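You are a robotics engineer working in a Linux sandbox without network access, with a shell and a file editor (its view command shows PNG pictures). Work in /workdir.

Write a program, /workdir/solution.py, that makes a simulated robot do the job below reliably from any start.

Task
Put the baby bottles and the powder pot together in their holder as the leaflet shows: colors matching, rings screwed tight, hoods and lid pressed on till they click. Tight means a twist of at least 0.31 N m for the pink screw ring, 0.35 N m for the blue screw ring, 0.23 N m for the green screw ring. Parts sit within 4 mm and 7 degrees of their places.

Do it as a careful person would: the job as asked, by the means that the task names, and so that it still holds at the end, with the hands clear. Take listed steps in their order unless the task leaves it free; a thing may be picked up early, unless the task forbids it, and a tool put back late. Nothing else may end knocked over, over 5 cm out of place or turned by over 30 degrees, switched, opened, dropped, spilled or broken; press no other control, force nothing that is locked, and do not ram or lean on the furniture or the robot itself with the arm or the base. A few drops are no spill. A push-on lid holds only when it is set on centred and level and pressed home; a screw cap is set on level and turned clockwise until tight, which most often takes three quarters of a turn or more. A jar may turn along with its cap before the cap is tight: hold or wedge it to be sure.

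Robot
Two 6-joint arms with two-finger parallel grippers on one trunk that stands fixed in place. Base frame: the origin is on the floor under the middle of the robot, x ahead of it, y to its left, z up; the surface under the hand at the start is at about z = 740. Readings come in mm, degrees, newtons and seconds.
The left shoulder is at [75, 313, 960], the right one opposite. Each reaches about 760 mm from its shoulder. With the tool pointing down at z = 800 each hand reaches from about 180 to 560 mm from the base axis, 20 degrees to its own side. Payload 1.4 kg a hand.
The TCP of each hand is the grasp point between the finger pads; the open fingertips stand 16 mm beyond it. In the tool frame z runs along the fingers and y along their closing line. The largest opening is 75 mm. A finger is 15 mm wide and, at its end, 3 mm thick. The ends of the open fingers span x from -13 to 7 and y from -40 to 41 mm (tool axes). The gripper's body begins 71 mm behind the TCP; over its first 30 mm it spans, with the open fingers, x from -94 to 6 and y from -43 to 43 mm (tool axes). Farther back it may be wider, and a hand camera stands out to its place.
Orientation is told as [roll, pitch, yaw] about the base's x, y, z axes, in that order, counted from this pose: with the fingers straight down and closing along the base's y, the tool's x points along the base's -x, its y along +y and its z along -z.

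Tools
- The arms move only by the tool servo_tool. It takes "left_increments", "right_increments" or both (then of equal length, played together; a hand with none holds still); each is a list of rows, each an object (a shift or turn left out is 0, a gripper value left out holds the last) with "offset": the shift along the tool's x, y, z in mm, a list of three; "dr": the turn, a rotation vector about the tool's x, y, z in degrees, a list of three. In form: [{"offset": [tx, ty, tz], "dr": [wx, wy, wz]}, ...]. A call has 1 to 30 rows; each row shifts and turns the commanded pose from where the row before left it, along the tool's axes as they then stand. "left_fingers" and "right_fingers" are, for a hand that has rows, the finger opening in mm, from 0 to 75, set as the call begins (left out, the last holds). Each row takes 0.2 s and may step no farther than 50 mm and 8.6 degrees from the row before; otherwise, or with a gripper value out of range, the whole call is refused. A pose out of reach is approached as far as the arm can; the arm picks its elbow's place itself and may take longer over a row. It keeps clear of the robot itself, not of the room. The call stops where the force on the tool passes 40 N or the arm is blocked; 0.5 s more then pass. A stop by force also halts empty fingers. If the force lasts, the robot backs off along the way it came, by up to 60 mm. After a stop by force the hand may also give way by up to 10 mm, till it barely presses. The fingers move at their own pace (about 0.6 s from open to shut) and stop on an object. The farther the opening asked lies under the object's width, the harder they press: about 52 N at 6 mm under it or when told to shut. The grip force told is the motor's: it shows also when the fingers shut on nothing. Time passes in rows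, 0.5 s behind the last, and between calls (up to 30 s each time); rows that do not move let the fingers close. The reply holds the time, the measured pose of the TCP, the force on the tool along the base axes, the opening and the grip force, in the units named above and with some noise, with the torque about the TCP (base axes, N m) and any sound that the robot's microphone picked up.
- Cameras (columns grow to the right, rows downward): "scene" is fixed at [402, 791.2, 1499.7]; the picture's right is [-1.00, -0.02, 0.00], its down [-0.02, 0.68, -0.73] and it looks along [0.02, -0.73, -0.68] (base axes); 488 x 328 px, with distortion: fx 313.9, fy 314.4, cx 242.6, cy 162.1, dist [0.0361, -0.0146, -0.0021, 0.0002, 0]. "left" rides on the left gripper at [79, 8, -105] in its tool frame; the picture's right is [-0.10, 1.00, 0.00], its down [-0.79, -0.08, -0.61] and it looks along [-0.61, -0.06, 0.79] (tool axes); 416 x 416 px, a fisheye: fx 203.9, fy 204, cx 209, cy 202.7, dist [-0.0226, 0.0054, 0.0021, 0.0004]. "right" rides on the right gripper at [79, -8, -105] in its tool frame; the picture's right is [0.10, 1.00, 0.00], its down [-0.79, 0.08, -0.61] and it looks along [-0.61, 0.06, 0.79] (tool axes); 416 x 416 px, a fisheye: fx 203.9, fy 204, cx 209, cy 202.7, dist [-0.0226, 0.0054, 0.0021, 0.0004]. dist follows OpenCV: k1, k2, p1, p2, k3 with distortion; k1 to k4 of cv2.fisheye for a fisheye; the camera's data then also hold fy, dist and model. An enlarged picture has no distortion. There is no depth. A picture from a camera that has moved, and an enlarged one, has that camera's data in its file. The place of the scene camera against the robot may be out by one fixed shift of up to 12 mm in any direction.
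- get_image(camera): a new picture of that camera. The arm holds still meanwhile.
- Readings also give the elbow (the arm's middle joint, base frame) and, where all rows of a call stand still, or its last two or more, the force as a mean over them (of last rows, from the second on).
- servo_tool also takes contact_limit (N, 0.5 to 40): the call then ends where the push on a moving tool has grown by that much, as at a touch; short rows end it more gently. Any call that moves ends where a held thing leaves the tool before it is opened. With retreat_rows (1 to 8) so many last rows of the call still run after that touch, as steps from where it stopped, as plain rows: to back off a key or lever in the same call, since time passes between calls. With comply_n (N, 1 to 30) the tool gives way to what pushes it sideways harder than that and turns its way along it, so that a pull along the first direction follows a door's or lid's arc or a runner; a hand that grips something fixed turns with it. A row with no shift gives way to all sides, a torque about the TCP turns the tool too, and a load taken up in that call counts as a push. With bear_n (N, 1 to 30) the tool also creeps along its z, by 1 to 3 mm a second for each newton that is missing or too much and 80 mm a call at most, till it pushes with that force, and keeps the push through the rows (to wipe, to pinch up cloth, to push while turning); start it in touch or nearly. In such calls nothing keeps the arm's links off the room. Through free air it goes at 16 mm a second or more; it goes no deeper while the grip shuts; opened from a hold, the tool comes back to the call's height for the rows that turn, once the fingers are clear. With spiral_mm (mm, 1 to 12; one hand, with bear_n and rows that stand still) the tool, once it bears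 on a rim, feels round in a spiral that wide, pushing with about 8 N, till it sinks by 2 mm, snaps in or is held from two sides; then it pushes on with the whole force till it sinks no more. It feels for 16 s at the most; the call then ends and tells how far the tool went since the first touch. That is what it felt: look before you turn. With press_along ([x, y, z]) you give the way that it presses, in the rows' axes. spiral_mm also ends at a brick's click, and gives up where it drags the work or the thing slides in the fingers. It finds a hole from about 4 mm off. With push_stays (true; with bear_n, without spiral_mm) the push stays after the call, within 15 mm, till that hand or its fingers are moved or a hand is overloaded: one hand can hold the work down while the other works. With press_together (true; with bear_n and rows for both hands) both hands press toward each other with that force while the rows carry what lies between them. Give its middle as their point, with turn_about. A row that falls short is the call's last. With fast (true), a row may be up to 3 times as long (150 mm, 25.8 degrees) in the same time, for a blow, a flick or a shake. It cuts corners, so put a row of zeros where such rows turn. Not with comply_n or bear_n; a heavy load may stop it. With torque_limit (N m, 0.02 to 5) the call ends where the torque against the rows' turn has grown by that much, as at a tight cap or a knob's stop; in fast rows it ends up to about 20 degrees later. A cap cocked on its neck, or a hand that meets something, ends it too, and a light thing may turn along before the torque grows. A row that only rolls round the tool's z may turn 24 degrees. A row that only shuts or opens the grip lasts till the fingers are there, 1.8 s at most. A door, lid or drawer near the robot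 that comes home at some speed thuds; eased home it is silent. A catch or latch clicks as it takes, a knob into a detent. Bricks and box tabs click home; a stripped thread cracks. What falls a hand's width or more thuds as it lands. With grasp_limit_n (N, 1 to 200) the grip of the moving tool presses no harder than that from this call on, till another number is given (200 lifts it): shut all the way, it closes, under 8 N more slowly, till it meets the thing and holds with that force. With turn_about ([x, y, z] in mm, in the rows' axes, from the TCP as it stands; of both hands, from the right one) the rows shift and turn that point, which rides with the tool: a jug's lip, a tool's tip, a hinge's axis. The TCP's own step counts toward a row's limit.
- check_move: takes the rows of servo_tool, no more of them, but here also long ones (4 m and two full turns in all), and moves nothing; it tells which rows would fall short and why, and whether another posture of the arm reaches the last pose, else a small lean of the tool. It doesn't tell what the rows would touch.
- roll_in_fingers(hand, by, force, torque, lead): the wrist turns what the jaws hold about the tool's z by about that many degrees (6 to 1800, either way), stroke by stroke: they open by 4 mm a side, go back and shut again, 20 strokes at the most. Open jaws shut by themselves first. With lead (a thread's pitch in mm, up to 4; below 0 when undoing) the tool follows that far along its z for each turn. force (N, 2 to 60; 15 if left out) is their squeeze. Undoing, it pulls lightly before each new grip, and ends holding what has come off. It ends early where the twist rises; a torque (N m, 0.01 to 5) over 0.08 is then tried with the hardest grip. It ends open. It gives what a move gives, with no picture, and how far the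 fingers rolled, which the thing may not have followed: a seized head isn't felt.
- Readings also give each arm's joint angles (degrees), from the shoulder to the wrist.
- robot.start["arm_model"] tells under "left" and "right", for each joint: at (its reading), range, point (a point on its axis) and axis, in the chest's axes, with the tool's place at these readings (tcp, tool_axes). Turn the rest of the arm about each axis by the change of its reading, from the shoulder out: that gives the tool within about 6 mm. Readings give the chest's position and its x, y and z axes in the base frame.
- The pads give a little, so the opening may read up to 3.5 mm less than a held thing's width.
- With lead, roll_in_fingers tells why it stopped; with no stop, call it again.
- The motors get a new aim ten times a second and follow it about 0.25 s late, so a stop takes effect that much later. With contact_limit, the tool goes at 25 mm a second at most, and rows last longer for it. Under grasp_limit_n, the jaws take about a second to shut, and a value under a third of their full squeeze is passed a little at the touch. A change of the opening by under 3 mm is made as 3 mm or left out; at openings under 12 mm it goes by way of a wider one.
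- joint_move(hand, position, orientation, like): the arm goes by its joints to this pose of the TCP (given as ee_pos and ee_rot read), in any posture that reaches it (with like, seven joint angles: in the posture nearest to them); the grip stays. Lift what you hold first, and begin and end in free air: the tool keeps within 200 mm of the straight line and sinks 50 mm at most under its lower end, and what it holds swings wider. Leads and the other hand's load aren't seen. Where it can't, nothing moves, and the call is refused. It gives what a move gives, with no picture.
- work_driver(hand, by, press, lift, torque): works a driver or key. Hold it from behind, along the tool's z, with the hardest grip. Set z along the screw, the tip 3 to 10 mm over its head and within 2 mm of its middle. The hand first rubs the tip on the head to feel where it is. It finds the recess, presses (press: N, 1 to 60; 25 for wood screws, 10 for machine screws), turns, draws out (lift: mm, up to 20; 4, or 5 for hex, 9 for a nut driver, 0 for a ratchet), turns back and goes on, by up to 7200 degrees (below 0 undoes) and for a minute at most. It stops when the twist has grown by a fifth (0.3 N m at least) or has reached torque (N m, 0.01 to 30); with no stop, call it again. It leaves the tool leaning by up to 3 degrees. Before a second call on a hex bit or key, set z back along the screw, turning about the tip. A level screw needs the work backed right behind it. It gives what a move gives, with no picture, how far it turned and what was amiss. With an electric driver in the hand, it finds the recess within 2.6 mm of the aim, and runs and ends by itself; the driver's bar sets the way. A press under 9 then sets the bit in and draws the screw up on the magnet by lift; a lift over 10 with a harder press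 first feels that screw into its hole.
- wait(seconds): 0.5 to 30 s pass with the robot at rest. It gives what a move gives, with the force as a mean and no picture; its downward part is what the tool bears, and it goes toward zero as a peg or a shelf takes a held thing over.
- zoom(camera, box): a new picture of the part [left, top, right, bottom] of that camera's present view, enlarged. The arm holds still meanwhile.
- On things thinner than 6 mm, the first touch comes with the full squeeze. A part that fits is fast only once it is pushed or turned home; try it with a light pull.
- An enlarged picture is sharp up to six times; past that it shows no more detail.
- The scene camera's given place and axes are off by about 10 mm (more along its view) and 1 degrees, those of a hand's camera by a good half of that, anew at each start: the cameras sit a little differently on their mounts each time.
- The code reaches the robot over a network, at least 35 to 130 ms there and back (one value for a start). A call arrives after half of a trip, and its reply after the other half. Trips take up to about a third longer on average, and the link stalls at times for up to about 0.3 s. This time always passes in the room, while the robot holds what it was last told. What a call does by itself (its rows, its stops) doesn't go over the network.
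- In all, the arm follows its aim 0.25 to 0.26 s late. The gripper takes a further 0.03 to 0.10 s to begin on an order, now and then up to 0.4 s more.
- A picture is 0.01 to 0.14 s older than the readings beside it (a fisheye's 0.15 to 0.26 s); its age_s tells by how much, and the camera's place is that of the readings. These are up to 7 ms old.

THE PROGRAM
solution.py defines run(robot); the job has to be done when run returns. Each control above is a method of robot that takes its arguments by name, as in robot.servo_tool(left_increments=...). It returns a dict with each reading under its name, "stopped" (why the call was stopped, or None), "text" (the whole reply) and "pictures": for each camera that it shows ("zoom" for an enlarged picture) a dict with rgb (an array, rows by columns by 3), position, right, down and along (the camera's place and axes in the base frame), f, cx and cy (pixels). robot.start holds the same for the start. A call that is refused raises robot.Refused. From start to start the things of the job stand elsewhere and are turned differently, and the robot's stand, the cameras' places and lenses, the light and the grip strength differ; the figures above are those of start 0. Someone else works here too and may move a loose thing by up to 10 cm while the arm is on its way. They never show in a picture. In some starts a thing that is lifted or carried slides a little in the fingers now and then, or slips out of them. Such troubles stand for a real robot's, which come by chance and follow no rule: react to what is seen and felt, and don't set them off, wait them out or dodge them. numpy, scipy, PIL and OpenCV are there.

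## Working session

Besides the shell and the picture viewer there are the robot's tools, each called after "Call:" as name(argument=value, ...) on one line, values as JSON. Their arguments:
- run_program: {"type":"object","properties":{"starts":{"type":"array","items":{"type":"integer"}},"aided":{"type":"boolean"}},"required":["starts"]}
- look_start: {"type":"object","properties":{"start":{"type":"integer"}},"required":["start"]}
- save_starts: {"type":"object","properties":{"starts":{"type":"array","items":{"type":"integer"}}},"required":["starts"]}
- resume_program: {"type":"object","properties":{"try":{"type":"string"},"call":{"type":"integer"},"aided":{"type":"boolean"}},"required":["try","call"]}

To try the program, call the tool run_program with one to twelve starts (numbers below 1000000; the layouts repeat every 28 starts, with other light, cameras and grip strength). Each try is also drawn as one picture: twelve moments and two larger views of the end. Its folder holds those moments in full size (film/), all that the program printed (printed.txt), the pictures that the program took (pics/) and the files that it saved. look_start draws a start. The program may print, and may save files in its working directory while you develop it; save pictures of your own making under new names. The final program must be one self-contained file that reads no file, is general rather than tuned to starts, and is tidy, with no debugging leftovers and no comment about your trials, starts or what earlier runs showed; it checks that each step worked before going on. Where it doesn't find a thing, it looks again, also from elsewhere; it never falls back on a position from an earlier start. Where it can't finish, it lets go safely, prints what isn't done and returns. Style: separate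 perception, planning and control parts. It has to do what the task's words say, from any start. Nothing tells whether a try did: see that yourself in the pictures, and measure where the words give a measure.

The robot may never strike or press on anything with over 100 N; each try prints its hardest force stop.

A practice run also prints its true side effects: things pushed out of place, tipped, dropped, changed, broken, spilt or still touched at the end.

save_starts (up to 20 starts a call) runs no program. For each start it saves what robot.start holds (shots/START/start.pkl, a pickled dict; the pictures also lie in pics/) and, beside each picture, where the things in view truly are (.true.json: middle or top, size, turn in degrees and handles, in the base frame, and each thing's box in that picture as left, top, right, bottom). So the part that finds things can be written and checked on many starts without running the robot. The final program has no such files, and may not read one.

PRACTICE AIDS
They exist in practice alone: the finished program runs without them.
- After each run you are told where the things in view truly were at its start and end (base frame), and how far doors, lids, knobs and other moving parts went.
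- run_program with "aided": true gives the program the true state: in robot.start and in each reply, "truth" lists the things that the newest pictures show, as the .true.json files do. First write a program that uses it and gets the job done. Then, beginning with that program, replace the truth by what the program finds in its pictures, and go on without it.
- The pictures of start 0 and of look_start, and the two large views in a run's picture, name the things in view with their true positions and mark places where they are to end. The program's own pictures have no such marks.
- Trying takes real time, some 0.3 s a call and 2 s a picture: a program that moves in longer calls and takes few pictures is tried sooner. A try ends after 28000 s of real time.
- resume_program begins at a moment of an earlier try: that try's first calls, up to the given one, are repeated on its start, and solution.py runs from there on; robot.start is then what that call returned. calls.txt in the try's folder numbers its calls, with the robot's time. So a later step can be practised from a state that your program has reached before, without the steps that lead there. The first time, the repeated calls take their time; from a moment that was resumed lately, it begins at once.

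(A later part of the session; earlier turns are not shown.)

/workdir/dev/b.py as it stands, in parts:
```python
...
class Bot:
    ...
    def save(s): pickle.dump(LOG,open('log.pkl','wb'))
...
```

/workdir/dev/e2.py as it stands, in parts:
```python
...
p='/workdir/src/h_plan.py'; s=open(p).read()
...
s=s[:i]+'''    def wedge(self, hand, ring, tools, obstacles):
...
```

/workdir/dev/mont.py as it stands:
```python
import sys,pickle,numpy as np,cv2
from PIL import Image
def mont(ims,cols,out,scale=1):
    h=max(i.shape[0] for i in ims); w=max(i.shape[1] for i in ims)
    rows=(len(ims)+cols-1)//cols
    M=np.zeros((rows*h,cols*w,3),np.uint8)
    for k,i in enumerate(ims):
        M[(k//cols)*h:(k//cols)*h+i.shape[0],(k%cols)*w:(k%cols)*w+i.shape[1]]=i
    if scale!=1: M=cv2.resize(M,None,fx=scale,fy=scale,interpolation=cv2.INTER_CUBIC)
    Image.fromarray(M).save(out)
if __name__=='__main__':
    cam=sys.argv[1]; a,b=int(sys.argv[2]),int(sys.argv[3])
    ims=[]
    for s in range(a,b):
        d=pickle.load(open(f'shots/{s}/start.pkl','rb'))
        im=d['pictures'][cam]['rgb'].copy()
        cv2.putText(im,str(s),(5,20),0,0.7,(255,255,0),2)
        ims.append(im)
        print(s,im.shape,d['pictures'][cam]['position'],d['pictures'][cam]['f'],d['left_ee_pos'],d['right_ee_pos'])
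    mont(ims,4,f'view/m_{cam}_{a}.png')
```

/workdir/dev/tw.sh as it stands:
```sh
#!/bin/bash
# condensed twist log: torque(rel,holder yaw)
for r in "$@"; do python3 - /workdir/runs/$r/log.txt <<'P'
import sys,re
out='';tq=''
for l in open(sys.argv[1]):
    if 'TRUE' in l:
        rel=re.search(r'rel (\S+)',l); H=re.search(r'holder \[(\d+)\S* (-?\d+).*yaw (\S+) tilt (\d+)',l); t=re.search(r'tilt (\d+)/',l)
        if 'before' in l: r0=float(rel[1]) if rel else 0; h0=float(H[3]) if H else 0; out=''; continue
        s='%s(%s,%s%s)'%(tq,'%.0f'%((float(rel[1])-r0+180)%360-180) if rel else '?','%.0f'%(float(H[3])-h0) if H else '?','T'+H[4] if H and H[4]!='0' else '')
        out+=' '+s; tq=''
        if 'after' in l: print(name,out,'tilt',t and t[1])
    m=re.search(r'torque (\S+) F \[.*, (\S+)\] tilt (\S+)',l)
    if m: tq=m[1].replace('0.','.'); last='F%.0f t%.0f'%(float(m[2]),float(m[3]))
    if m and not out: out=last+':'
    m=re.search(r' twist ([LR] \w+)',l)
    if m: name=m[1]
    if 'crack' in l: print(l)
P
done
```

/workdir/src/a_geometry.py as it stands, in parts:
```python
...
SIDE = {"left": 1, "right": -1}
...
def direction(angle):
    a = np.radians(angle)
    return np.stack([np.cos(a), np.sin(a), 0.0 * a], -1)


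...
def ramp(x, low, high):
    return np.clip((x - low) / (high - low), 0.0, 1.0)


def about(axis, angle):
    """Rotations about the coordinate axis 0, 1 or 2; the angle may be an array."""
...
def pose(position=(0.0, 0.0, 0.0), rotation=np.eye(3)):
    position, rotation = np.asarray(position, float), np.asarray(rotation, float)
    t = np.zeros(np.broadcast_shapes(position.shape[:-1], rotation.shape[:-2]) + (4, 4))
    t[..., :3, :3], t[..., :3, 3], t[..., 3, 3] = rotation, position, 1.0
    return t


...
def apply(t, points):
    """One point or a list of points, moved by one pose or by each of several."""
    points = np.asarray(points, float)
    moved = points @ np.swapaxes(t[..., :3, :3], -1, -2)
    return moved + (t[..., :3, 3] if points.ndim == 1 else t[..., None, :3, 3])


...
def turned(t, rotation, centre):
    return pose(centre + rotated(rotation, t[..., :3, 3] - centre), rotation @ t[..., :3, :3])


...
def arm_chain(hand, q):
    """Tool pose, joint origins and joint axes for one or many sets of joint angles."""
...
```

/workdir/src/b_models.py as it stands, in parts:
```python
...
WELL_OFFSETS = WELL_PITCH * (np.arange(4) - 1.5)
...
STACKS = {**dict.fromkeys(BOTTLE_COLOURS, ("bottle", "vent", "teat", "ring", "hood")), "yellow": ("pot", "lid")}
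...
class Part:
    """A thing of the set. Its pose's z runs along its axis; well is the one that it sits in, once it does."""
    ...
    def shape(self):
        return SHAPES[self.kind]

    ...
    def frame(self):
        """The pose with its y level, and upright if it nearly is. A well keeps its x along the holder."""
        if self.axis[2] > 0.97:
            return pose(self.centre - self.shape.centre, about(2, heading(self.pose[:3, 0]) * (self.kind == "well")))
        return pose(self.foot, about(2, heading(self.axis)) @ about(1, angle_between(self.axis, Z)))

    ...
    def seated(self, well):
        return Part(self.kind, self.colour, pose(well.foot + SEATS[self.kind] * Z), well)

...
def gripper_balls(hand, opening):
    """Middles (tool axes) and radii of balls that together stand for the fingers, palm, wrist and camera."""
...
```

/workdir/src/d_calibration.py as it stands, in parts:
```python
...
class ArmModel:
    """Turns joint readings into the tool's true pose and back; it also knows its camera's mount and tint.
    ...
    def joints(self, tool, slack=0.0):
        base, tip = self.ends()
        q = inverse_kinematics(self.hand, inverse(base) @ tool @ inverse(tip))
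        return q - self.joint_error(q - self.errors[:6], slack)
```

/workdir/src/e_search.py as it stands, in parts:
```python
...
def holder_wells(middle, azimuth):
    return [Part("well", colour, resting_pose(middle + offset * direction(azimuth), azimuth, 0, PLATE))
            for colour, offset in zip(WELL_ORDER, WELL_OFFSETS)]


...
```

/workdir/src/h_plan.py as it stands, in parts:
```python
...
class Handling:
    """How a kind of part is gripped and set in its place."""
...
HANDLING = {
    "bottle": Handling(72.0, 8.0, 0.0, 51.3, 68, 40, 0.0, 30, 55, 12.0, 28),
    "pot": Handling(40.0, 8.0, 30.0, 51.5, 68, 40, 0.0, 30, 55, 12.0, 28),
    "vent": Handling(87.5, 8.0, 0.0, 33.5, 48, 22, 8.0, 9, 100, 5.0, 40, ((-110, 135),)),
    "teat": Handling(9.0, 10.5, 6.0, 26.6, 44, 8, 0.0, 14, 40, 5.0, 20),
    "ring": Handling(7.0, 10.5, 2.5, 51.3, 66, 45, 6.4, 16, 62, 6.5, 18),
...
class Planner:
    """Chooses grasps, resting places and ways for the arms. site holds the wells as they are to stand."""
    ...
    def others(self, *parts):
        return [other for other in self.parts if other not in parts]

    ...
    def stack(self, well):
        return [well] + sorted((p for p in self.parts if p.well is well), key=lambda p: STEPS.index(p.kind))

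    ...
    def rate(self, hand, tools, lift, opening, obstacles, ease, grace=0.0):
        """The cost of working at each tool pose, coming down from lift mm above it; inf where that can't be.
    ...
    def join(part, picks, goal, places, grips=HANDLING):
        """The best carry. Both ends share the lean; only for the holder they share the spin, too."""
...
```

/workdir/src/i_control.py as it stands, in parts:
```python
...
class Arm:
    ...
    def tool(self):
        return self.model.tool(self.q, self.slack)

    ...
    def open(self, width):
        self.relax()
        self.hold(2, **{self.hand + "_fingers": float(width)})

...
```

Call:
run_program(starts=[1,3,4,5], aided=true)

```text
start 1: the program ran to its end; ended at 1263 s after 749 calls; force stops 0; side effects: none; picture: runs/043_start1/film.png
truly, at the start (base frame, mm): bottle holder middle [484.0, -30.0, 757.0], turned -90.0 degrees; pink baby bottle middle [417.0, 215.0, 796.0], turned 59.0 degrees; vent tube middle [631.0, -349.0, 756.0], turned 135.0 degrees; rubber teat middle [376.0, -79.0, 758.0], turned 10.0 degrees; blue baby bottle middle [558.0, 289.0, 796.0], turned -125.0 degrees; vent tube middle [385.0, -349.0, 752.0], turned 47.0 degrees; rubber teat middle [453.0, -449.0, 758.0], turned 89.0 degrees; green baby bottle middle [601.0, -70.0, 796.0], turned -53.0 degrees; vent tube middle [604.0, -208.0, 752.0], turned 24.0 degrees; rubber teat middle [652.0, -276.0, 758.0], turned -88.0 degrees; milk powder pot middle [438.0, 354.0, 770.0], turned 147.0 degrees; pink screw ring middle [317.0, -151.0, 751.0], turned 71.0 degrees; pink bottle hood middle [507.0, 457.0, 762.0], turned 156.0 degrees; blue screw ring middle [615.0, -160.0, 751.0], turned -176.0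 degrees; blue bottle hood middle [291.0, 431.0, 762.0], turned -160.0 degrees; green screw ring middle [283.0, -301.0, 751.0], turned -179.0 degrees
truly, at the end (base frame, mm): bottle holder middle [416.0, 21.0, 757.0], turned -56.0 degrees; pink baby bottle middle [348.0, 119.0, 804.0], turned 97.0 degrees; blue baby bottle middle [395.0, 53.0, 804.0], turned -82.0 degrees; rubber teat middle [438.0, -13.0, 883.0], turned -55.0 degrees; green baby bottle middle [439.0, -14.0, 804.0], turned 175.0 degrees; milk powder pot middle [483.0, -79.0, 778.0], turned 91.0 degrees; pink screw ring middle [348.0, 119.0, 860.0], turned -135.0 degrees; pink bottle hood middle [348.0, 119.0, 885.0], turned 157.0 degrees; blue screw ring middle [395.0, 53.0, 860.0], turned -6.0 degrees; blue bottle hood middle [395.0, 53.0, 885.0], turned -161.0 degrees; green screw ring middle [439.0, -14.0, 860.0], turned 149.0 degrees; green bottle hood middle [439.0, -14.0, 885.0], turned -111.0 degrees; pot lid middle [483.0, -79.0, 807.0], turned 126.0 degrees; cocoa spray button middle [519.0, 550.0, 952.0], slid to -0.0 (shut 0.0, open 4.0); cocoa spray collar middle [519.0, 550.0, 937.0], turned to 0.0 degrees (shut 0.0, open 35.0); thumb nut middle [359.0, 600.0, 748.0], turned 180.0 degrees
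truly, parts that move: cocoa spray button slides from 0 (shut) to 4 (open) mm: -0 at the start, -0 to -0 on the way, -0 at the end; cocoa spray collar turns from 0 (shut) to 35 (open) degrees: 0 at the start, 0 to 0 on the way, 0 at the end
green ring: it does not get tight
All parts are in their places, tight and clicked.
time 1263 calls 749 cpu 147

start 3: the program ran to its end; ended at 1420 s after 800 calls; force stops 0; side effects: none; picture: runs/043_start3/film.png
truly, at the start (base frame, mm): bottle holder middle [468.0, -47.0, 757.0], turned -90.0 degrees; pink baby bottle middle [393.0, 165.0, 796.0], turned 122.0 degrees; vent tube middle [567.0, -251.0, 752.0], turned -117.0 degrees; rubber teat middle [605.0, -86.0, 758.0], turned 21.0 degrees; blue baby bottle middle [399.0, 267.0, 796.0], turned -141.0 degrees; vent tube middle [616.0, 11.0, 752.0], turned -76.0 degrees; rubber teat middle [341.0, -29.0, 758.0], turned 72.0 degrees; green baby bottle middle [590.0, 386.0, 796.0], turned 150.0 degrees; vent tube middle [310.0, -401.0, 752.0], turned 135.0 degrees; rubber teat middle [299.0, -114.0, 758.0], turned 170.0 degrees; milk powder pot middle [557.0, 170.0, 770.0], turned 99.0 degrees; pink screw ring middle [324.0, -258.0, 751.0], turned -10.0 degrees; pink bottle hood middle [370.0, 417.0, 762.0], turned -103.0 degrees; blue screw ring middle [740.0, -336.0, 751.0], turned 82.0 degrees; blue bottle hood middle [339.0, 56.0, 762.0], turned 17.0 degrees; green screw ring middle [442.0, -309.0, 751.0], turned -43.0 degrees
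truly, at the end (base frame, mm): bottle holder middle [316.0, -22.0, 757.0], turned -92.0 degrees; pink baby bottle middle [320.0, 97.0, 804.0], turned -18.0 degrees; rubber teat middle [170.0, 32.0, 57.0], turned 49.0 degrees; blue baby bottle middle [317.0, 19.0, 804.0], turned -143.0 degrees; green baby bottle middle [315.0, -63.0, 804.0], turned -172.0 degrees; milk powder pot middle [312.0, -143.0, 778.0], turned 96.0 degrees; pink screw ring middle [320.0, 97.0, 860.0], turned -3.0 degrees; pink bottle hood middle [320.0, 97.0, 885.0], turned -105.0 degrees; blue screw ring middle [740.0, -336.0, 751.0], turned 82.0 degrees; blue bottle hood middle [310.0, 479.0, 762.0], turned 17.0 degrees; green screw ring middle [315.0, -63.0, 860.0], turned 127.0 degrees; green bottle hood middle [315.0, -63.0, 885.0], turned -15.0 degrees; pot lid middle [312.0, -143.0, 807.0], turned 112.0 degrees; cocoa spray button middle [519.0, 550.0, 952.0], slid to -0.0 (shut 0.0, open 4.0); cocoa spray collar middle [519.0, 550.0, 937.0], turned to 0.0 degrees (shut 0.0, open 35.0); cocoa spray middle [519.0, 550.0, 835.0], turned -90.0 degrees
truly, parts that move: cocoa spray button slides from 0 (shut) to 4 (open) mm: -0 at the start, -0 to -0 on the way, -0 at the end; cocoa spray collar turns from 0 (shut) to 35 (open) degrees: 0 at the start, 0 to 0 on the way, 0 at the end
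amber teat: it does not sit right
pink ring: it does not get tight
Not done: amber teat (not found), blue hood, blue ring
time 1420 calls 800 cpu 173

start 4: the program ran to its end; ended at 1574 s after 911 calls; force stops 0; side effects: none; picture: runs/043_start4/film.png
truly, at the start (base frame, mm): bottle holder middle [477.0, -186.0, 757.0], turned -91.0 degrees; pink baby bottle middle [608.0, 154.0, 796.0], turned -29.0 degrees; vent tube middle [564.0, -143.0, 752.0], turned 174.0 degrees; rubber teat middle [379.0, -110.0, 758.0], turned -137.0 degrees; blue baby bottle middle [638.0, -23.0, 796.0], turned -93.0 degrees; vent tube middle [394.0, -298.0, 752.0], turned -165.0 degrees; rubber teat middle [370.0, -428.0, 758.0], turned 66.0 degrees; green baby bottle middle [610.0, -211.0, 796.0], turned -175.0 degrees; vent tube middle [642.0, -580.0, 752.0], turned -95.0 degrees; rubber teat middle [370.0, -345.0, 758.0], turned -73.0 degrees; milk powder pot middle [333.0, -9.0, 770.0], turned 114.0 degrees; pink screw ring middle [623.0, -392.0, 751.0], turned -37.0 degrees; pink bottle hood middle [477.0, 99.0, 762.0], turned 62.0 degrees; blue screw ring middle [366.0, -532.0, 751.0], turned -170.0 degrees; blue bottle hood middle [540.0, 236.0, 762.0], turned 172.0 degrees; green screw ring middle [305.0, -274.0, 751.0], turned 86.0 degrees
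truly, at the end (base frame, mm): bottle holder middle [396.0, -256.0, 775.0], turned -62.0 degrees; pink baby bottle middle [491.0, -85.0, 766.0], turned -70.0 degrees; rubber teat middle [565.0, -58.0, 764.0], turned -70.0 degrees; blue baby bottle middle [482.0, -157.0, 766.0], turned 106.0 degrees; green baby bottle middle [523.0, -233.0, 766.0], turned -89.0 degrees; rubber teat middle [558.0, -135.0, 766.0], turned 106.0 degrees; milk powder pot middle [526.0, -319.0, 766.0], turned 64.0 degrees; pink screw ring middle [544.0, -66.0, 766.0], turned 110.0 degrees; pink bottle hood middle [477.0, 99.0, 762.0], turned 62.0 degrees; blue screw ring middle [536.0, -142.0, 766.0], turned 106.0 degrees; blue bottle hood middle [540.0, 236.0, 762.0], turned 172.0 degrees; green screw ring middle [579.0, -232.0, 766.0], turned -89.0 degrees; green bottle hood middle [365.0, 95.0, 762.0], turned 134.0 degrees; pot lid middle [571.0, 62.0, 746.0], turned -78.0 degrees; thumb nut middle [359.0, 450.0, 748.0], turned 180.0 degrees; thumb nut middle [359.0, 520.0, 748.0], turned 180.0 degrees
truly, parts that move: cocoa spray button slides from 0 (shut) to 4 (open) mm: -0 at the start, -0 to -0 on the way, -0 at the end; cocoa spray collar turns from 0 (shut) to 35 (open) degrees: 0 at the start, 0 to 0 on the way, 0 at the end
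blue ring: it does not get tight
pink ring: it does not get tight
pink ring: the pink ring is not where it was seen before
yellow lid: the left arm was stopped
yellow lid: the cream pot is not where it was seen before
cream pot: the yellow well is not where it was seen before
cream pot: the yellow well is not where it was seen before
cream pot: the fingers did not get hold of it
Not done: yellow lid, pink hood, green hood, blue hood, pink ring, amber teat, pink bottle, cream pot
time 1574 calls 911 cpu 262

start 5: the program ran to its end; ended at 497 s after 281 calls; force stops 0; side effects: none; picture: runs/043_start5/film.png
truly, at the start (base frame, mm): bottle holder middle [511.0, -120.0, 757.0], turned -177.0 degrees; pink baby bottle middle [519.0, 4.0, 796.0], turned -1.0 degrees; vent tube middle [349.0, -209.0, 752.0], turned 58.0 degrees; rubber teat middle [479.0, -347.0, 758.0], turned 172.0 degrees; blue baby bottle middle [520.0, 93.0, 796.0], turned -89.0 degrees; vent tube middle [549.0, -396.0, 752.0], turned -171.0 degrees; rubber teat middle [465.0, -479.0, 758.0], turned 12.0 degrees; green baby bottle middle [422.0, 8.0, 796.0], turned -7.0 degrees; vent tube middle [711.0, -237.0, 752.0], turned -124.0 degrees; rubber teat middle [388.0, -321.0, 758.0], turned -6.0 degrees; milk powder pot middle [593.0, 40.0, 770.0], turned -103.0 degrees; pink screw ring middle [564.0, -301.0, 751.0], turned 175.0 degrees; pink bottle hood middle [381.0, 130.0, 762.0], turned -149.0 degrees; blue screw ring middle [539.0, -490.0, 751.0], turned -24.0 degrees; blue bottle hood middle [580.0, 188.0, 762.0], turned -68.0 degrees; green screw ring middle [516.0, -226.0, 751.0], turned -85.0 degrees
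truly, at the end (base frame, mm): bottle holder middle [362.0, 12.0, 757.0], turned 90.0 degrees; pink baby bottle middle [361.0, -109.0, 804.0], turned -21.0 degrees; vent tube middle [362.0, 53.0, 825.0], turned 91.0 degrees; rubber teat middle [479.0, -347.0, 758.0], turned 172.0 degrees; blue baby bottle middle [362.0, -29.0, 804.0], turned -89.0 degrees; vent tube middle [362.0, -110.0, 825.0], turned -152.0 degrees; rubber teat middle [465.0, -479.0, 758.0], turned 12.0 degrees; green baby bottle middle [362.0, 53.0, 804.0], turned -7.0 degrees; vent tube middle [711.0, -237.0, 752.0], turned -124.0 degrees; rubber teat middle [388.0, -321.0, 758.0], turned -6.0 degrees; milk powder pot middle [362.0, 133.0, 779.0], turned -104.0 degrees; pink screw ring middle [564.0, -301.0, 751.0], turned 175.0 degrees; pink bottle hood middle [497.0, 288.0, 762.0], turned -149.0 degrees; blue screw ring middle [539.0, -490.0, 751.0], turned -24.0 degrees; blue bottle hood middle [580.0, 188.0, 762.0], turned -68.0 degrees; green screw ring middle [516.0, -226.0, 751.0], turned -85.0 degrees
holder: the right arm was stopped
teal vent: there is no way to take it
teal vent: there is no way to take it
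teal vent: there is no way to take it
teal vent: there is no way to take it
teal vent: there is no way to take it
teal vent: there is no way to take it
Not done: yellow lid, pink hood, green hood, blue hood, blue ring, green ring, pink ring, amber teat, amber teat, amber teat, teal vent
time 497 calls 281 cpu 112
```

```bash
cd /workdir; for s in 1 3 4; do echo "== $s"; dev/tw.sh 043_start$s | cut -c1-260; grep "wedge dir" runs/043_start$s/log.txt | cut -c1-100; done
```

```text
== 1
R pink F25 t16: .34(2,0) .53(6,0) .55(6,0) .59(8,0) .59(9,0) .68(10,-1) .66(11,-1) .64(12,-1T1) .62(13,-1T1) .87(13,-1T1) .73(14,-1T1) (16,-1) tilt 0
R green F25 t16: .31(1,-1) .44(2,-2) .42(3,-3) .40(2,-4) .33(2,-5) .36(3,-6) .44(3,-7) .31(3,-7) .28(4,-7) (3,-9) tilt 0
R green F24 t17: .39(2,0) .51(5,0) .63(5,-1) .51(6,-1) .68(8,-1) .57(9,-1) .64(9,-1) .56(10,-3) .55(10,-5) .59(10,-5) .83(12,-5) (10,-6) tilt 0
L blue F25 t18: .41(4,0) .47(7,0) .60(9,0) .61(11,0) .61(12,0) .58(13,0) .74(14,0) .68(15,0) .78(16,0) .82(17,0) (18,0) tilt 0
 602.3 #361    wedge dir 34 T[305.1  68.1 868.6] yaw 99 lean 15
 751.3 #446    wedge dir -5 T[422.7 -35.5 864.9] yaw 59 lean 10
 872.3 #508    wedge dir -5 T[427.1 -30.5 871.8] yaw 59 lean 10
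1026.2 #597    wedge dir 139 T[387.7  50.8 869. ] yaw 9 lean 0
== 3
R green F25 t19: .23(-3,0) .49(1,0) .45(2,0) .50(3,0) .60(4,-1) .61(5,-1) (4,-1) tilt 0
L pink F24 t15: .32(2,0T3) .45(5,0T2) .48(7,0T2) .50(8,0T1) .43(10,-1T1) .47(11,-1) .10(11,-1) .29(10,-1) (10,-1) tilt 0
L pink F24 t16: .62(2,0T1) .52(3,0T1) .65(5,0) .69(6,0) .67(8,0) (7,0) tilt 0
 770.7 #424    wedge dir 4 T[300.8 -69.  865.1] yaw 19 lean 0
 924.8 #503    wedge dir 35 T[310.6  96.7 869.1] yaw 49 lean 0
1047.1 #562    wedge dir 35 T[312.9  96.2 866.8] yaw 49 lean 5
== 4
R blue F24 t16: .43(2,0T3) .46(5,0T3) .55(6,0T4) .54(7,-1T4) .57(8,-1T5) .54(9,-1T6) .49(10,-1T7) .58(10,-1T8) .56(11,-1T8) .51(11,-1T8) (12,-1) tilt 0
R blue F24 t17: .42(0,0) .68(2,0) .64(2,0) .63(3,0) .71(4,0T1) .67(6,0T1) .75(6,0T1) .79(7,-1T1) (9,-1) tilt 0
R green F25 t17: .36(1,0) .48(3,0) .45(4,-1) .44(4,-2) .54(6,-3) .46(7,-3) .53(7,-4) .51(9,-4) .69(9,-5) .76(9,-6) (10,-6) tilt 0
R pink F21 t21: -.01(-1,0T6) -.08(-1,0T10) -.09(1,0T16) -.22(5,0T23) -.25(11,0T31) -.28(19,-1T40) (-47,26T107) tilt 90
 615.1 #361    wedge dir 35 T[ 471.  -150.7  870.6] yaw 49 lean 10
 741.5 #424    wedge dir 35 T[ 468.1 -151.3  868.2] yaw 49 lean 10
 892.3 #504    wedge dir -3 T[ 473.  -229.5  869.4] yaw 9 lean 6
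1067.1 #601    wedge dir 43 T[503.7 -71.  867.3] yaw 49 lean 20
```

View /workdir/runs/043_start4/film.png

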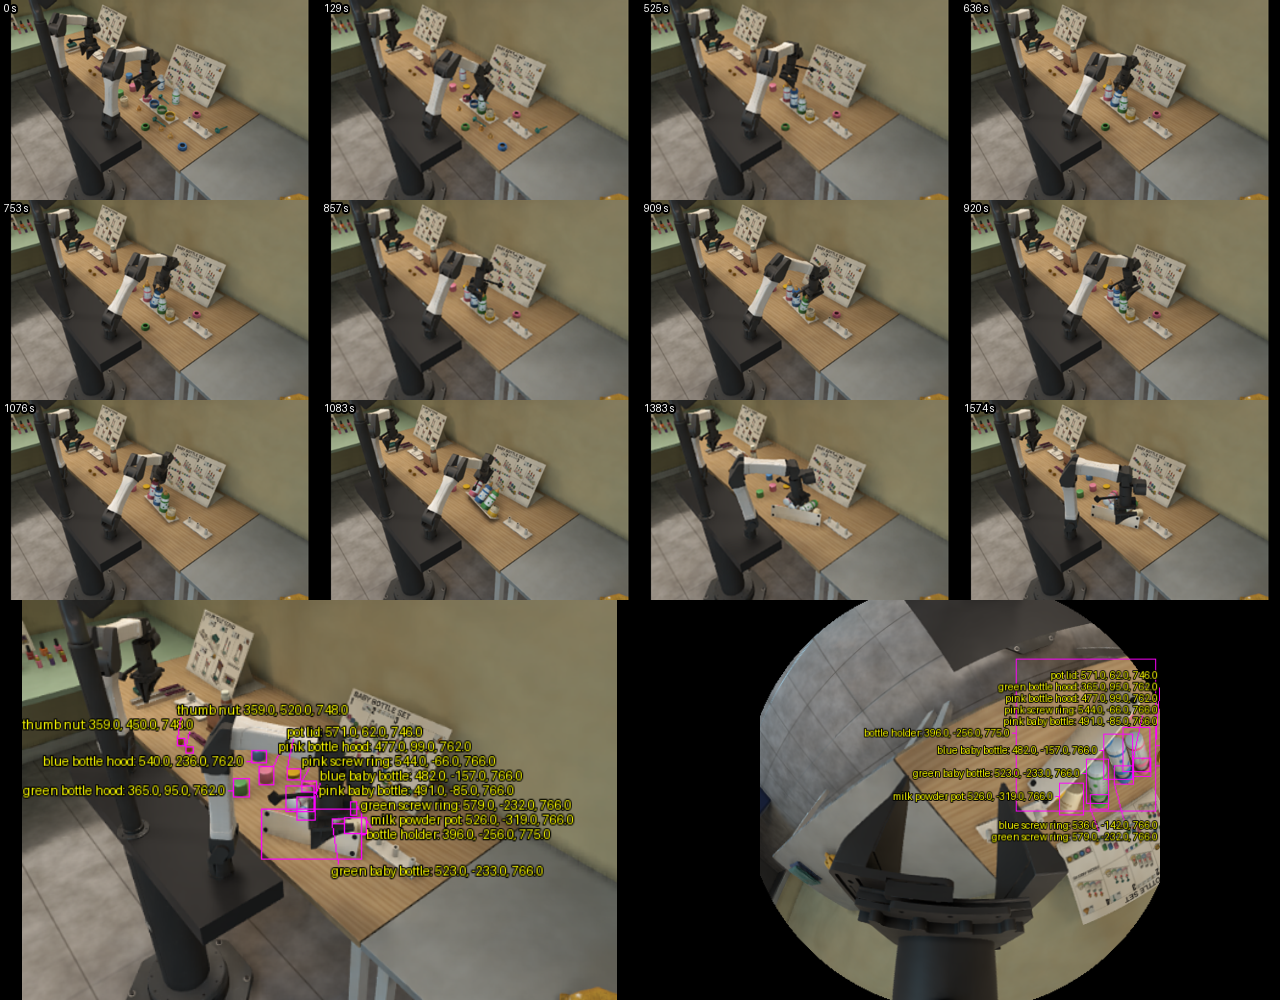

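```bash
cd /workdir && cat exp/zring.py | cut -c1-220; cat dev/pl.py | cut -c1-200
```

```text
def _rel(job):
    T=job.body.call('get_image',camera='scene').get('truth'); d={t['name']:t for t in T}
    r,b,H=d.get('green screw ring'),d.get('green baby bottle'),d.get('bottle holder')
    return 'rel %s H %s tilt %s' % ((b['yaw']-r['yaw'])%360 if r and b else None, H and H['yaw'], b and b['tilt'])
def _xtwist(self, arm, ring, axis, lean):
    left=self.arms['left']; out=open('ring.txt','w')
    def rel():
        T=self.body.call('get_image',camera='scene').get('truth'); d={t['name']:t for t in T}
        r,b=d.get('green screw ring'),d.get('green baby bottle')
        if not (r and b):
            T=self.body.call('get_image',camera='left').get('truth'); d={t['name']:t for t in T}; r,b=d.get('green screw ring'),d.get('green baby bottle')
        return '%.0f'%((b['yaw']-r['yaw'])%360) if r and b else '?'
    def say(): a,b=arm.reading('ft_torque')[2],left.reading('ft_torque')[2]; print('%s:%.2f/%.2f'%(rel(),a,-b)+'y%d'%heading(-arm.tool[:3,0])*(_S['calls']%6<2),end=' ',file=out,flush=True); return a
    def line(t): print('\n'+t,end=' ',file=out,flush=True)
    arm.shut(59); self.rise(arm,60)
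    inside=inverse(arm.tool)@pose(shifted(ring.pose,60*Z)[:3,3]); lean0=np.degrees(np.arcsin(-arm.tool[2,0]))
    spot=np.array([385,-60,945.]); T=pose(spot,tool_rotation(-20,lean0))
    arm.line(shifted(arm.tool,(945-arm.tool[2,3])*Z)); arm.move([arm.model.joints(T)]); print('right q',arm.q.round(),arm.tool[:3,3].round())
    G=pose(arm.tool[:3,3]-[0,0,80],tool_rotation(-48,78))@pose(-1*Z); print('room',joint_room(left.model.joints(G)))
    left.move([left.model.joints(G@pose(-75*Z))],left_fingers=75); left.line(G,speed=10); left.shut(200); print('left',left.opening)
    down=arm.tool[2,:3]
    def step(d): arm.swing(-d*down,np.zeros(3)); return say()
    def rest(n):
        arm.hold(3,right_fingers=66); line('open'); say()
        for i in range(n): self.body.call('wait',seconds=10); say()
        arm.shut(59)
    line('held'); say(); line('ccw')
    for i in range(10): step(-4)
    line('cw')
    for i in range(24):
        if step(3)>0.42: break
    rest(2); line('cw')
    for i in range(12):
        if step(2)>0.7: break
    line('hold')
    for i in range(2): self.body.call('wait',seconds=10); say()
    rest(3); line('ccw')
    for i in range(12): step(-3)
    line('limit'); s=self.body.play({'right':30*[pose(rotation=turn(-2.5*down))]},torque_limit=0.35); say(); print(s,file=out); arm.relax(); rest(1); line('cw')
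    for i in range(14):
        if step(3)>1.6: break
    rest(2); print(self.body.sounds,file=out)
    raise SystemExit
_np=Job.next_part
def _next(self):
    well=self.planner.wells[2]
    for kind in ('bottle','vent','teat','ring'):
        if any(p.kind==kind and p.well is well and self.done(p) for p in self.parts): continue
        return next((p for p in self.parts if p.kind==kind and (p.well is well or p.loose and p.suits(well) and self.planner.well_for(p) is well)),None)
Job.next_part=_next
Job.prepare=lambda self: None
_as=Job.assemble
def _assemble(self):
    try: _as(self)
    except SystemExit: pass
Job.twist=_xtwist; Job.assemble=_assemble
from lib import *
def setup(s):
    arms,pics=load_survey(s,cal=True); P=old_parts(s); f=f'/workdir/dev/room{s}.pkl'
    if os.path.exists(f):
        room=Room.__new__(Room); room.__dict__=pickle.load(open(f,'rb')); room.forget(P)
    else:
        room=Room(pics,P); pickle.dump(room.__dict__|{'distances':None},open(f,'wb'))
    for p in P:
        if p.kind=='vent' and p.centre[2]<757.3: p.pose=shifted(p.pose,(757.3-p.centre[2])*Z)
    return Planner({h:a.model for h,a in arms.items()},room,P)
def lean_of(T): return np.degrees(np.arctan2(-T[2,0],-T[2,2]))*-1*-1
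def simulate(s,verbose=False):
    t0=time.time(); pl=setup(s); log=[]; n=[0]; Q={h:pl.models[h].joints(pose([230,470*SIDE[h],1000],tool_rotation(0,0))) for h in SIDE}
    def do(c,tag):
        p=c.part; H=c.handling; m=pl.models[c.hand]; T=p.frame@c.grasp; n[0]+=1
        load=pl.wells if p.kind=='well' else [p]
        a=m.joints(shifted(T,approach_height(p)*Z)); b=m.joints(shifted(c.end,(H.lift if c.goal.well else approach_height(c.goal))*Z))
        pl.route(c.hand,Q[c.hand],a,H.opening,pl.parts,np.zeros((0,3)))
        pl.route(c.hand,a,b,H.width,pl.others(*load),apply(inverse(T),np.vstack([x.skin for x in load]))); Q[c.hand]=b
        ln=lambda T:np.degrees(np.arcsin(-T[2,0]))
        log.append('%s%s:%s%s(%d,%d|%.0f)'%(tag,c.hand[0].upper(),p.colour[0],p.kind+'*'*(H is not HANDLING[p.kind]),ln(T),ln(c.end),c.cost)+('' if c.goal.well else '>%d,%d'%tuple(c.goal.centre[:2])))
        M=c.goal.pose@inverse(p.pose)
        for x in load: x.pose=M@x.pose
        p.well=c.goal.well
    try:
        for _ in range(12):
            c=pl.holder_carry()
            if not c: break
            do(c,'h')
        for _ in range(12):
            c=pl.rescue()
            if not c: break
            do(c,'r')
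        for kind in STEPS:
            while True:
                left=[p for p in pl.parts if p.kind==kind and p.loose]
                if not left: break
                p=min(left,key=lambda p:strain(p.centre).min()); hops=0
                while p.loose:
                    log.append('?'+p.name); c=pl.next_carry(p,hops); log.pop(); do(c,''); hops+=c.part is p
                    if n[0]>60: raise Mishap('loop')
                if kind=='ring':
                    h,st,T,ax=pl.stroke(p); log.append('[%s %d@%d%s]'%(h[0],10*len(st)-10,np.degrees(np.arcsin(-st[0][2,0])),'' if ax@np.cross(Z,p.well.pose[:3,0])>0 else ' OUT'))
        res='ok'
    except Mishap as e: res='FAIL '+str(e)+' '+' '.join(log[-2:])
    print(s,res,n[0],'carries %.0fs'%(time.time()-t0),' '.join(l for l in log if verbose or 'well' in l or l[0]=='['),flush=True)
    return pl
if __name__=='__main__':
    for s in map(int,sys.argv[2:]): simulate(s,sys.argv[1]=='v')
```

```bash
cd /workdir && grep -E "torque|TRUE|MISHAP|SHORT" runs/042*/log.txt | cut -d: -f2- | cut -c1-150 | tail -32
```

```text
 the torque grew by the amount asked; th 
 415.2 #241    MISHAP a call was refused (it found no way there; nothing moved)
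 array([-0.4,  0.7,  0.7,  2.1,  0.2,  2.2])} {'left': array([ 47.7,  19.8, 137.1, -51.5,  91.6,   2.1])}
 487.2 #282    MISHAP the green ring is not where it was seen before
```

```bash
cd /workdir && for r in runs/041* runs/042*; do echo $r; cat $r/ring.txt | cut -c1-420; head -3 $r/printed.txt; done; ls runs/042*/film
```

```text
runs/041_start20

held 45:0.01/-0.00 
ccw 45:-0.04/-0.00 45:-0.09/-0.02 45:-0.06/-0.01 45:-0.05/-0.02 45:-0.04/-0.06 45:-0.04/-0.03 45:-0.07/-0.06 45:-0.06/-0.05 
cw 45:0.08/0.02 45:0.17/0.13 45:0.33/0.27 45:0.43/0.37 
open 45:0.02/0.03 46:-0.01/0.01 46:0.03/0.02 
cw 46:0.38/0.31 45:0.44/0.34 45:0.47/0.42 45:0.57/0.50 45:0.03/-0.02 45:0.00/-0.05 45:0.01/-0.00 45:0.03/-0.01 46:0.01/-0.00 45:0.01/-0.00 45:0.03/-0.00 46:-0.01/0.02 46:0.01/0.01 46:0.03/0.04 46:-0.02/-0.00 46:0.01/-0.00 46:0.00/-0.05 45:0.00/-0.00 45:0.01/-0.02 46:0.01/0.03 
hold 46:0.03/0.04 46:0.02/-0.00 
open 178:-0.02/-0.01 180:0.00/-0.02 180:0.03/-0.01 180:0.01/-0.01 
ccw 180:-0.01/-0.00 180:-0.02/0.04 180:0.02/-0.03 180:-0.05/0.03 180:-0.02/0.02 180:-0.03/-0.01 180:-0.02/-0.01 180:-0.02/-0.03 180:-0.03/0.01 180:0.01/0.02 180:-0.02/0.03 180:-0.01/-0.01 180:-0.02/-0.05 180:-0.05/-0.00 180:-0.04/-0.01 180:0.05/-0.01 
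limit 180:0.03/-0.01 None

open 180:0.01/-0.02 180:0.00/0.02 
cw 180:0.02/0.02 180:-0.02/-0.03 180:0.02/-0.00 180:0.02/0.01 180:0.01/0.03 180:0.01/0.01 180:0.03/-0.00 180:0.05/0.02 180:0.00/-0.01 180:-0.01/-0.00 180:-0.02/-0.00 180:0.01/-0.01 180:0.01/0.01 180:0.03/-0.00 180:-0.02/-0.01 180:-0.04/0.01 180:0.00/0.02 180:0.04/-0.03 180:0.00/-0.00 180:0.02/-0.00 180:0.00/-0.03 180:-0.01/0.01 
open 180:-0.01/-0.02 180:-0.02/-0.01 180:-0.03/0.02 []
room 35.43114074275087
left 49.3
Not done: yellow lid, green hood, pink hood, green ring, blue ring, pink ring, teal vent, teal vent, amber teat, cream pot, pink bottle, blue hood, amber teat, blue bottle
runs/042_start20

held 43:0.08/0.05y-19 
ccw 42:-0.27/-0.18 42:-0.47/-0.40 42:-0.67/-0.64y-14 42:-1.01/-0.95 41:-0.83/-0.81 41:-1.17/-1.13y-5 41:-1.39/-1.35 41:-1.57/-1.52 40:-1.32/-1.34y5 40:-0.71/-0.79 
cw 40:-0.40/-0.46 40:-0.23/-0.25y13 40:0.06/-0.05 40:0.28/0.21 40:0.55/0.48y9 
open 40:0.11/0.09 40:0.04/0.02 40:0.04/-0.01y5 
cw 39:0.20/0.19 40:0.48/0.37y5 40:0.60/0.54 40:0.79/0.70 
hold 40:0.76/0.73y3 39:0.75/0.68 
open 40:0.04/0.06 39:0.02/0.02y-1 39:0.04/0.03 39:0.03/0.03 
ccw 40:-0.16/-0.05y-1 40:-0.38/-0.35 40:-0.62/-0.55 40:-0.76/-0.69y2 39:-0.92/-0.86 39:-0.97/-0.87 39:-1.08/-1.01y9 39:-0.89/-0.91 38:-1.10/-1.03 39:-1.23/-1.20y17 38:-1.28/-1.27 37:-1.28/-1.22 
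limit 38:0.03/0.06y17 stopped in row 9 (right hand): the torque grew by the amount asked; the commanded pose is now the measured one
right q [32. 37. 63. 79. 89. 51.] [386. -63. 943.]
room 20.729091390196075
left 51.5
00_0s.png
01_99s.png
02_165s.png
03_292s.png
04_309s.png
05_337s.png
06_373s.png
07_399s.png
08_407s.png
09_438s.png
10_489s.png
11_570s.png
```

```bash
cd /workdir && ls runs/042_start20/pics | wc -l; ls runs/042_start20/pics | grep png | tail -95 | tr '\n' ' ' | cut -c1-900; python3 -c "
from PIL import Image
ims=[Image.open('/workdir/runs/042_start20/film/%s.png'%n) for n in ('05_337s','06_373s')]; print(ims[0].size)
W=Image.new('RGB',(ims[0].width*2,ims[0].height))
for i,im in enumerate(ims): W.paste(im,(i*im.width,0))
W.save('/workdir/view/a.png')"
```

```text
278
111_zoom.png 117_zoom.png 120_zoom.png 123_right.png 124_zoom.png 130_right.png 131_zoom.png 133_zoom.png 143_zoom.png 146_right.png 147_zoom.png 186_scene.png 188_scene.png 190_scene.png 192_scene.png 194_scene.png 196_scene.png 198_scene.png 200_scene.png 202_scene.png 204_scene.png 206_scene.png 208_scene.png 210_scene.png 212_scene.png 214_scene.png 216_scene.png 218_scene.png 220_scene.png 222_scene.png 225_scene.png 227_scene.png 229_scene.png 231_scene.png 233_scene.png 235_scene.png 237_scene.png 239_scene.png 241_scene.png 243_scene.png 246_scene.png 248_scene.png 250_scene.png 252_scene.png 254_scene.png 256_scene.png 258_scene.png 260_scene.png 262_scene.png 264_scene.png 266_scene.png 268_scene.png 270_scene.png 279_left.png 280_right.png 282_left.png 283_right.png 286_left.png 287_right.png 289_left.png 290_right.png 292_left.png 293_right.png 295_left.png 296_right.png 298_
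(640, 400)
```

View /workdir/view/a.png

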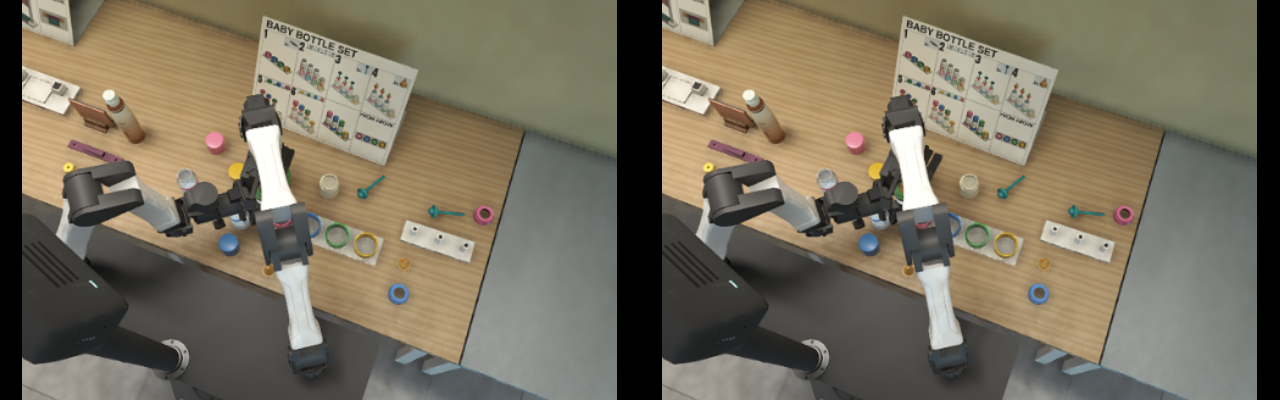

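```bash
cd /workdir && python3 -c "
from PIL import Image
import glob
fs=['runs/042_start20/pics/186_scene.png','runs/042_start20/pics/202_scene.png',sorted(glob.glob('runs/041_start20/pics/*scene.png'))[13]]
ims=[Image.open(f).crop((200,60,330,190)).resize((520,520),Image.BICUBIC) for f in fs]
W=Image.new('RGB',(1560,520))
for i,im in enumerate(ims): W.paste(im,(i*520,0))
W.save('/workdir/view/a.png')"; grep -n "" runs/042_start20/calls.txt | sed -n '178,192p' | cut -c1-200
```

```text
178:178 304.4 s servo_tool
179:179 304.5 s get_image
180:180 305.8 s servo_tool
181:181 305.9 s get_image
182:182 307.2 s servo_tool
183:183 307.3 s get_image
184:184 308.6 s servo_tool
185:185 308.7 s get_image
186:186 310.1 s servo_tool
187:187 310.1 s get_image
188:188 311.5 s servo_tool
189:189 311.5 s get_image
190:190 322.1 s wait
191:191 322.1 s get_image
192:192 332.7 s wait
```

View /workdir/view/a.png

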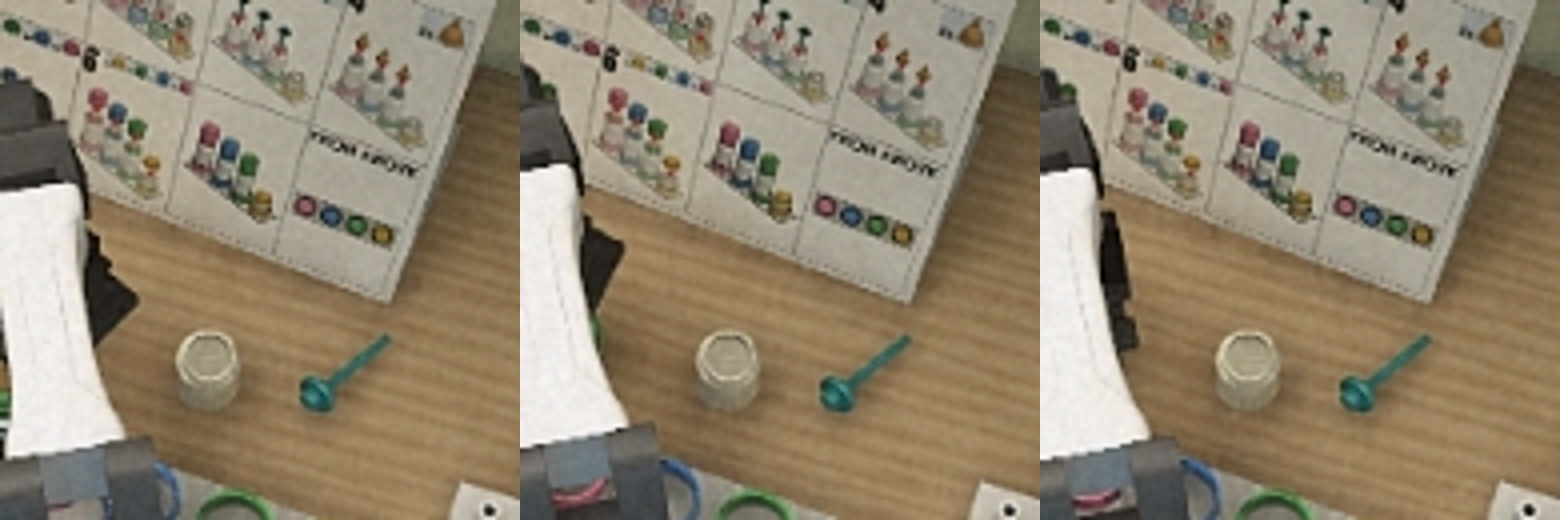

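```bash
cd /workdir/dev && cat > fm.py <<'E'
from lib import *
class NoRoom:
    def distance(self,p): return np.full(p.shape[:-1],99.)
models={h:ArmModel(h,None) for h in SIDE}
H=Handling(66.0,4.0,0.0,51.3,66,59,0,0,0,0,90,((-72.5,-35),))
def balls(hand,q,opening):
    m,r=gripper_balls(hand,opening); tools,j=models[hand].tool(q),arm_chain(hand,q)[1]
    fore=j[:,3:4]+np.array([[0],[.25],[.5],[.75],[1]])*(j[:,2:3]-j[:,3:4])
    return np.concatenate([fore,apply(tools,m)],1),np.r_[np.full(5,38.),r]
def test(x,y,yaw,index):
    wells=holder_wells(np.array([x,y,0.])-WELL_OFFSETS[index]*direction(yaw),yaw)
    P=wells+[Part(k,w.colour,pose()).seated(w) for w in wells for k in STACKS[w.colour] if k not in('hood','lid')]
    pl=Planner(models,NoRoom(),P); w=wells[index]; st=pl.stack(w); bottle,ring=st[1],st[-1]; best=(np.inf,)
    for a,b in (('left','right'),('right','left')):
        holds=(bottle.frame@H.grasps).reshape(-1,4,4)
        cb=pl.rate(b,holds,0,66,pl.others(bottle),200)+pl.rate(b,holds@pose(-60*Z),0,66,pl.others(bottle),200)*.3
        hd=HANDLING['ring']; grips=(ring.frame@hd.grasps[np.isin(hd.lean,np.arange(-30,46,5))]).reshape(-1,4,4)
        ob=[p for p in P if p.well is not w]
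        tw=turned(grips,about(2,-30),ring.foot)
        ca=(pl.rate(a,grips,50,66,ob,20)+pl.rate(a,tw,50,66,ob,20))/2
        ib=np.argsort(cb)[:12]; ib=ib[np.isfinite(cb[ib])]; ia=np.argsort(ca)[:150]; ia=ia[np.isfinite(ca[ia])]
        if not len(ib) or not len(ia): continue
        pb,rb=balls(b,models[b].joints(holds[ib]),60)
        G=[]
        for T in (grips,tw):
            pa,ra=balls(a,models[a].joints(T[ia]),66)
            from scipy.spatial.distance import cdist
            G.append(np.array([((cdist(pa.reshape(-1,3),p)-rb).min(1).reshape(len(ia),-1)-ra).min(1) for p in pb]))
        G=np.min(G,0); c=cb[ib][:,None]+ca[ia]+3*ramp(G,25,10)**2+np.where(G<10,np.inf,0)
        i,j=np.unravel_index(c.argmin(),c.shape)
        ln=lambda T:np.degrees(np.arcsin(-T[2,0]))
        if c[i,j]<best[0]: best=(c[i,j],a,ln(holds[ib[i]]),ln(grips[ia[j]]),G[i,j])
    return best
if __name__=='__main__':
  for yaw in (90,60,30,0):
    print('yaw',yaw)
    for x in (500,450,400,350,300):
        print(x,' '.join('%8s'%(lambda b:'-' if np.isinf(b[0]) else '%s%.0f/%.0f'%(b[1][0].upper(),b[0],b[3]))(test(x,y,yaw,1)) for y in range(-200,201,50)),flush=True)
E
time OMP_NUM_THREADS=1 python3 fm.py
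```

```text
yaw 90
500        -        -        -        -        -        -        -        -        -
450        -        -        -        -        -        -        -        -        -
400        -    R5/-5    R6/-5    R7/-0        -    L7/-0    L6/-5    L5/-5        -
350        -        -        -        -        -        -        -        -        -
300        -        -        -        -        -        -        -        -        -
yaw 60
500        -        -        -        -        -    L4/15    L5/10        -        -
450        -        -        -        -    L3/15    L2/10     L2/5        -        -
400        -        -        -    L4/10     L3/5     L3/5    L4/-0        -        -
350        -        -        -        -    L6/-0        -        -        -        -
300        -        -   L10/45        -        -        -        -        -        -
yaw 30
500        -        -        -        -        -        -        -        -        -
450        -        -        -    L5/35    L4/30     L2/5     L2/5     L5/5    R8/45
400        -        -    L4/30    L4/30     L4/5     L2/5    L2/-0     L2/5    R7/40
350        -    L6/45    L4/30    L4/35    L3/35    L3/-0    L2/-0     L3/5    L5/-0
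300    L4/30    L4/35    L3/35    L3/35    L4/30    L4/30    L3/-0    L3/-0    L3/-0
yaw 0
500        -    L7/45    L6/40    L4/35    R4/35    R4/35    R6/40    R7/45        -
450    L7/45    L5/40    L4/35    L4/35    R4/35    R4/35    R4/35    R5/40    R7/45
400    L5/40    L4/35    L4/35    L4/35     R3/5    R4/35    R4/35    R4/35    R5/40
350    L4/35    L4/35    L4/35    L3/-0    R5/-0    R3/-0    R4/35    R4/35    R4/35
300    L3/35    L4/35    L3/-0    L3/-0        -    R3/-0    R3/-0    R4/35    R3/35
real	3m26.005s
user	2m53.691s
sys	0m28.436s
```

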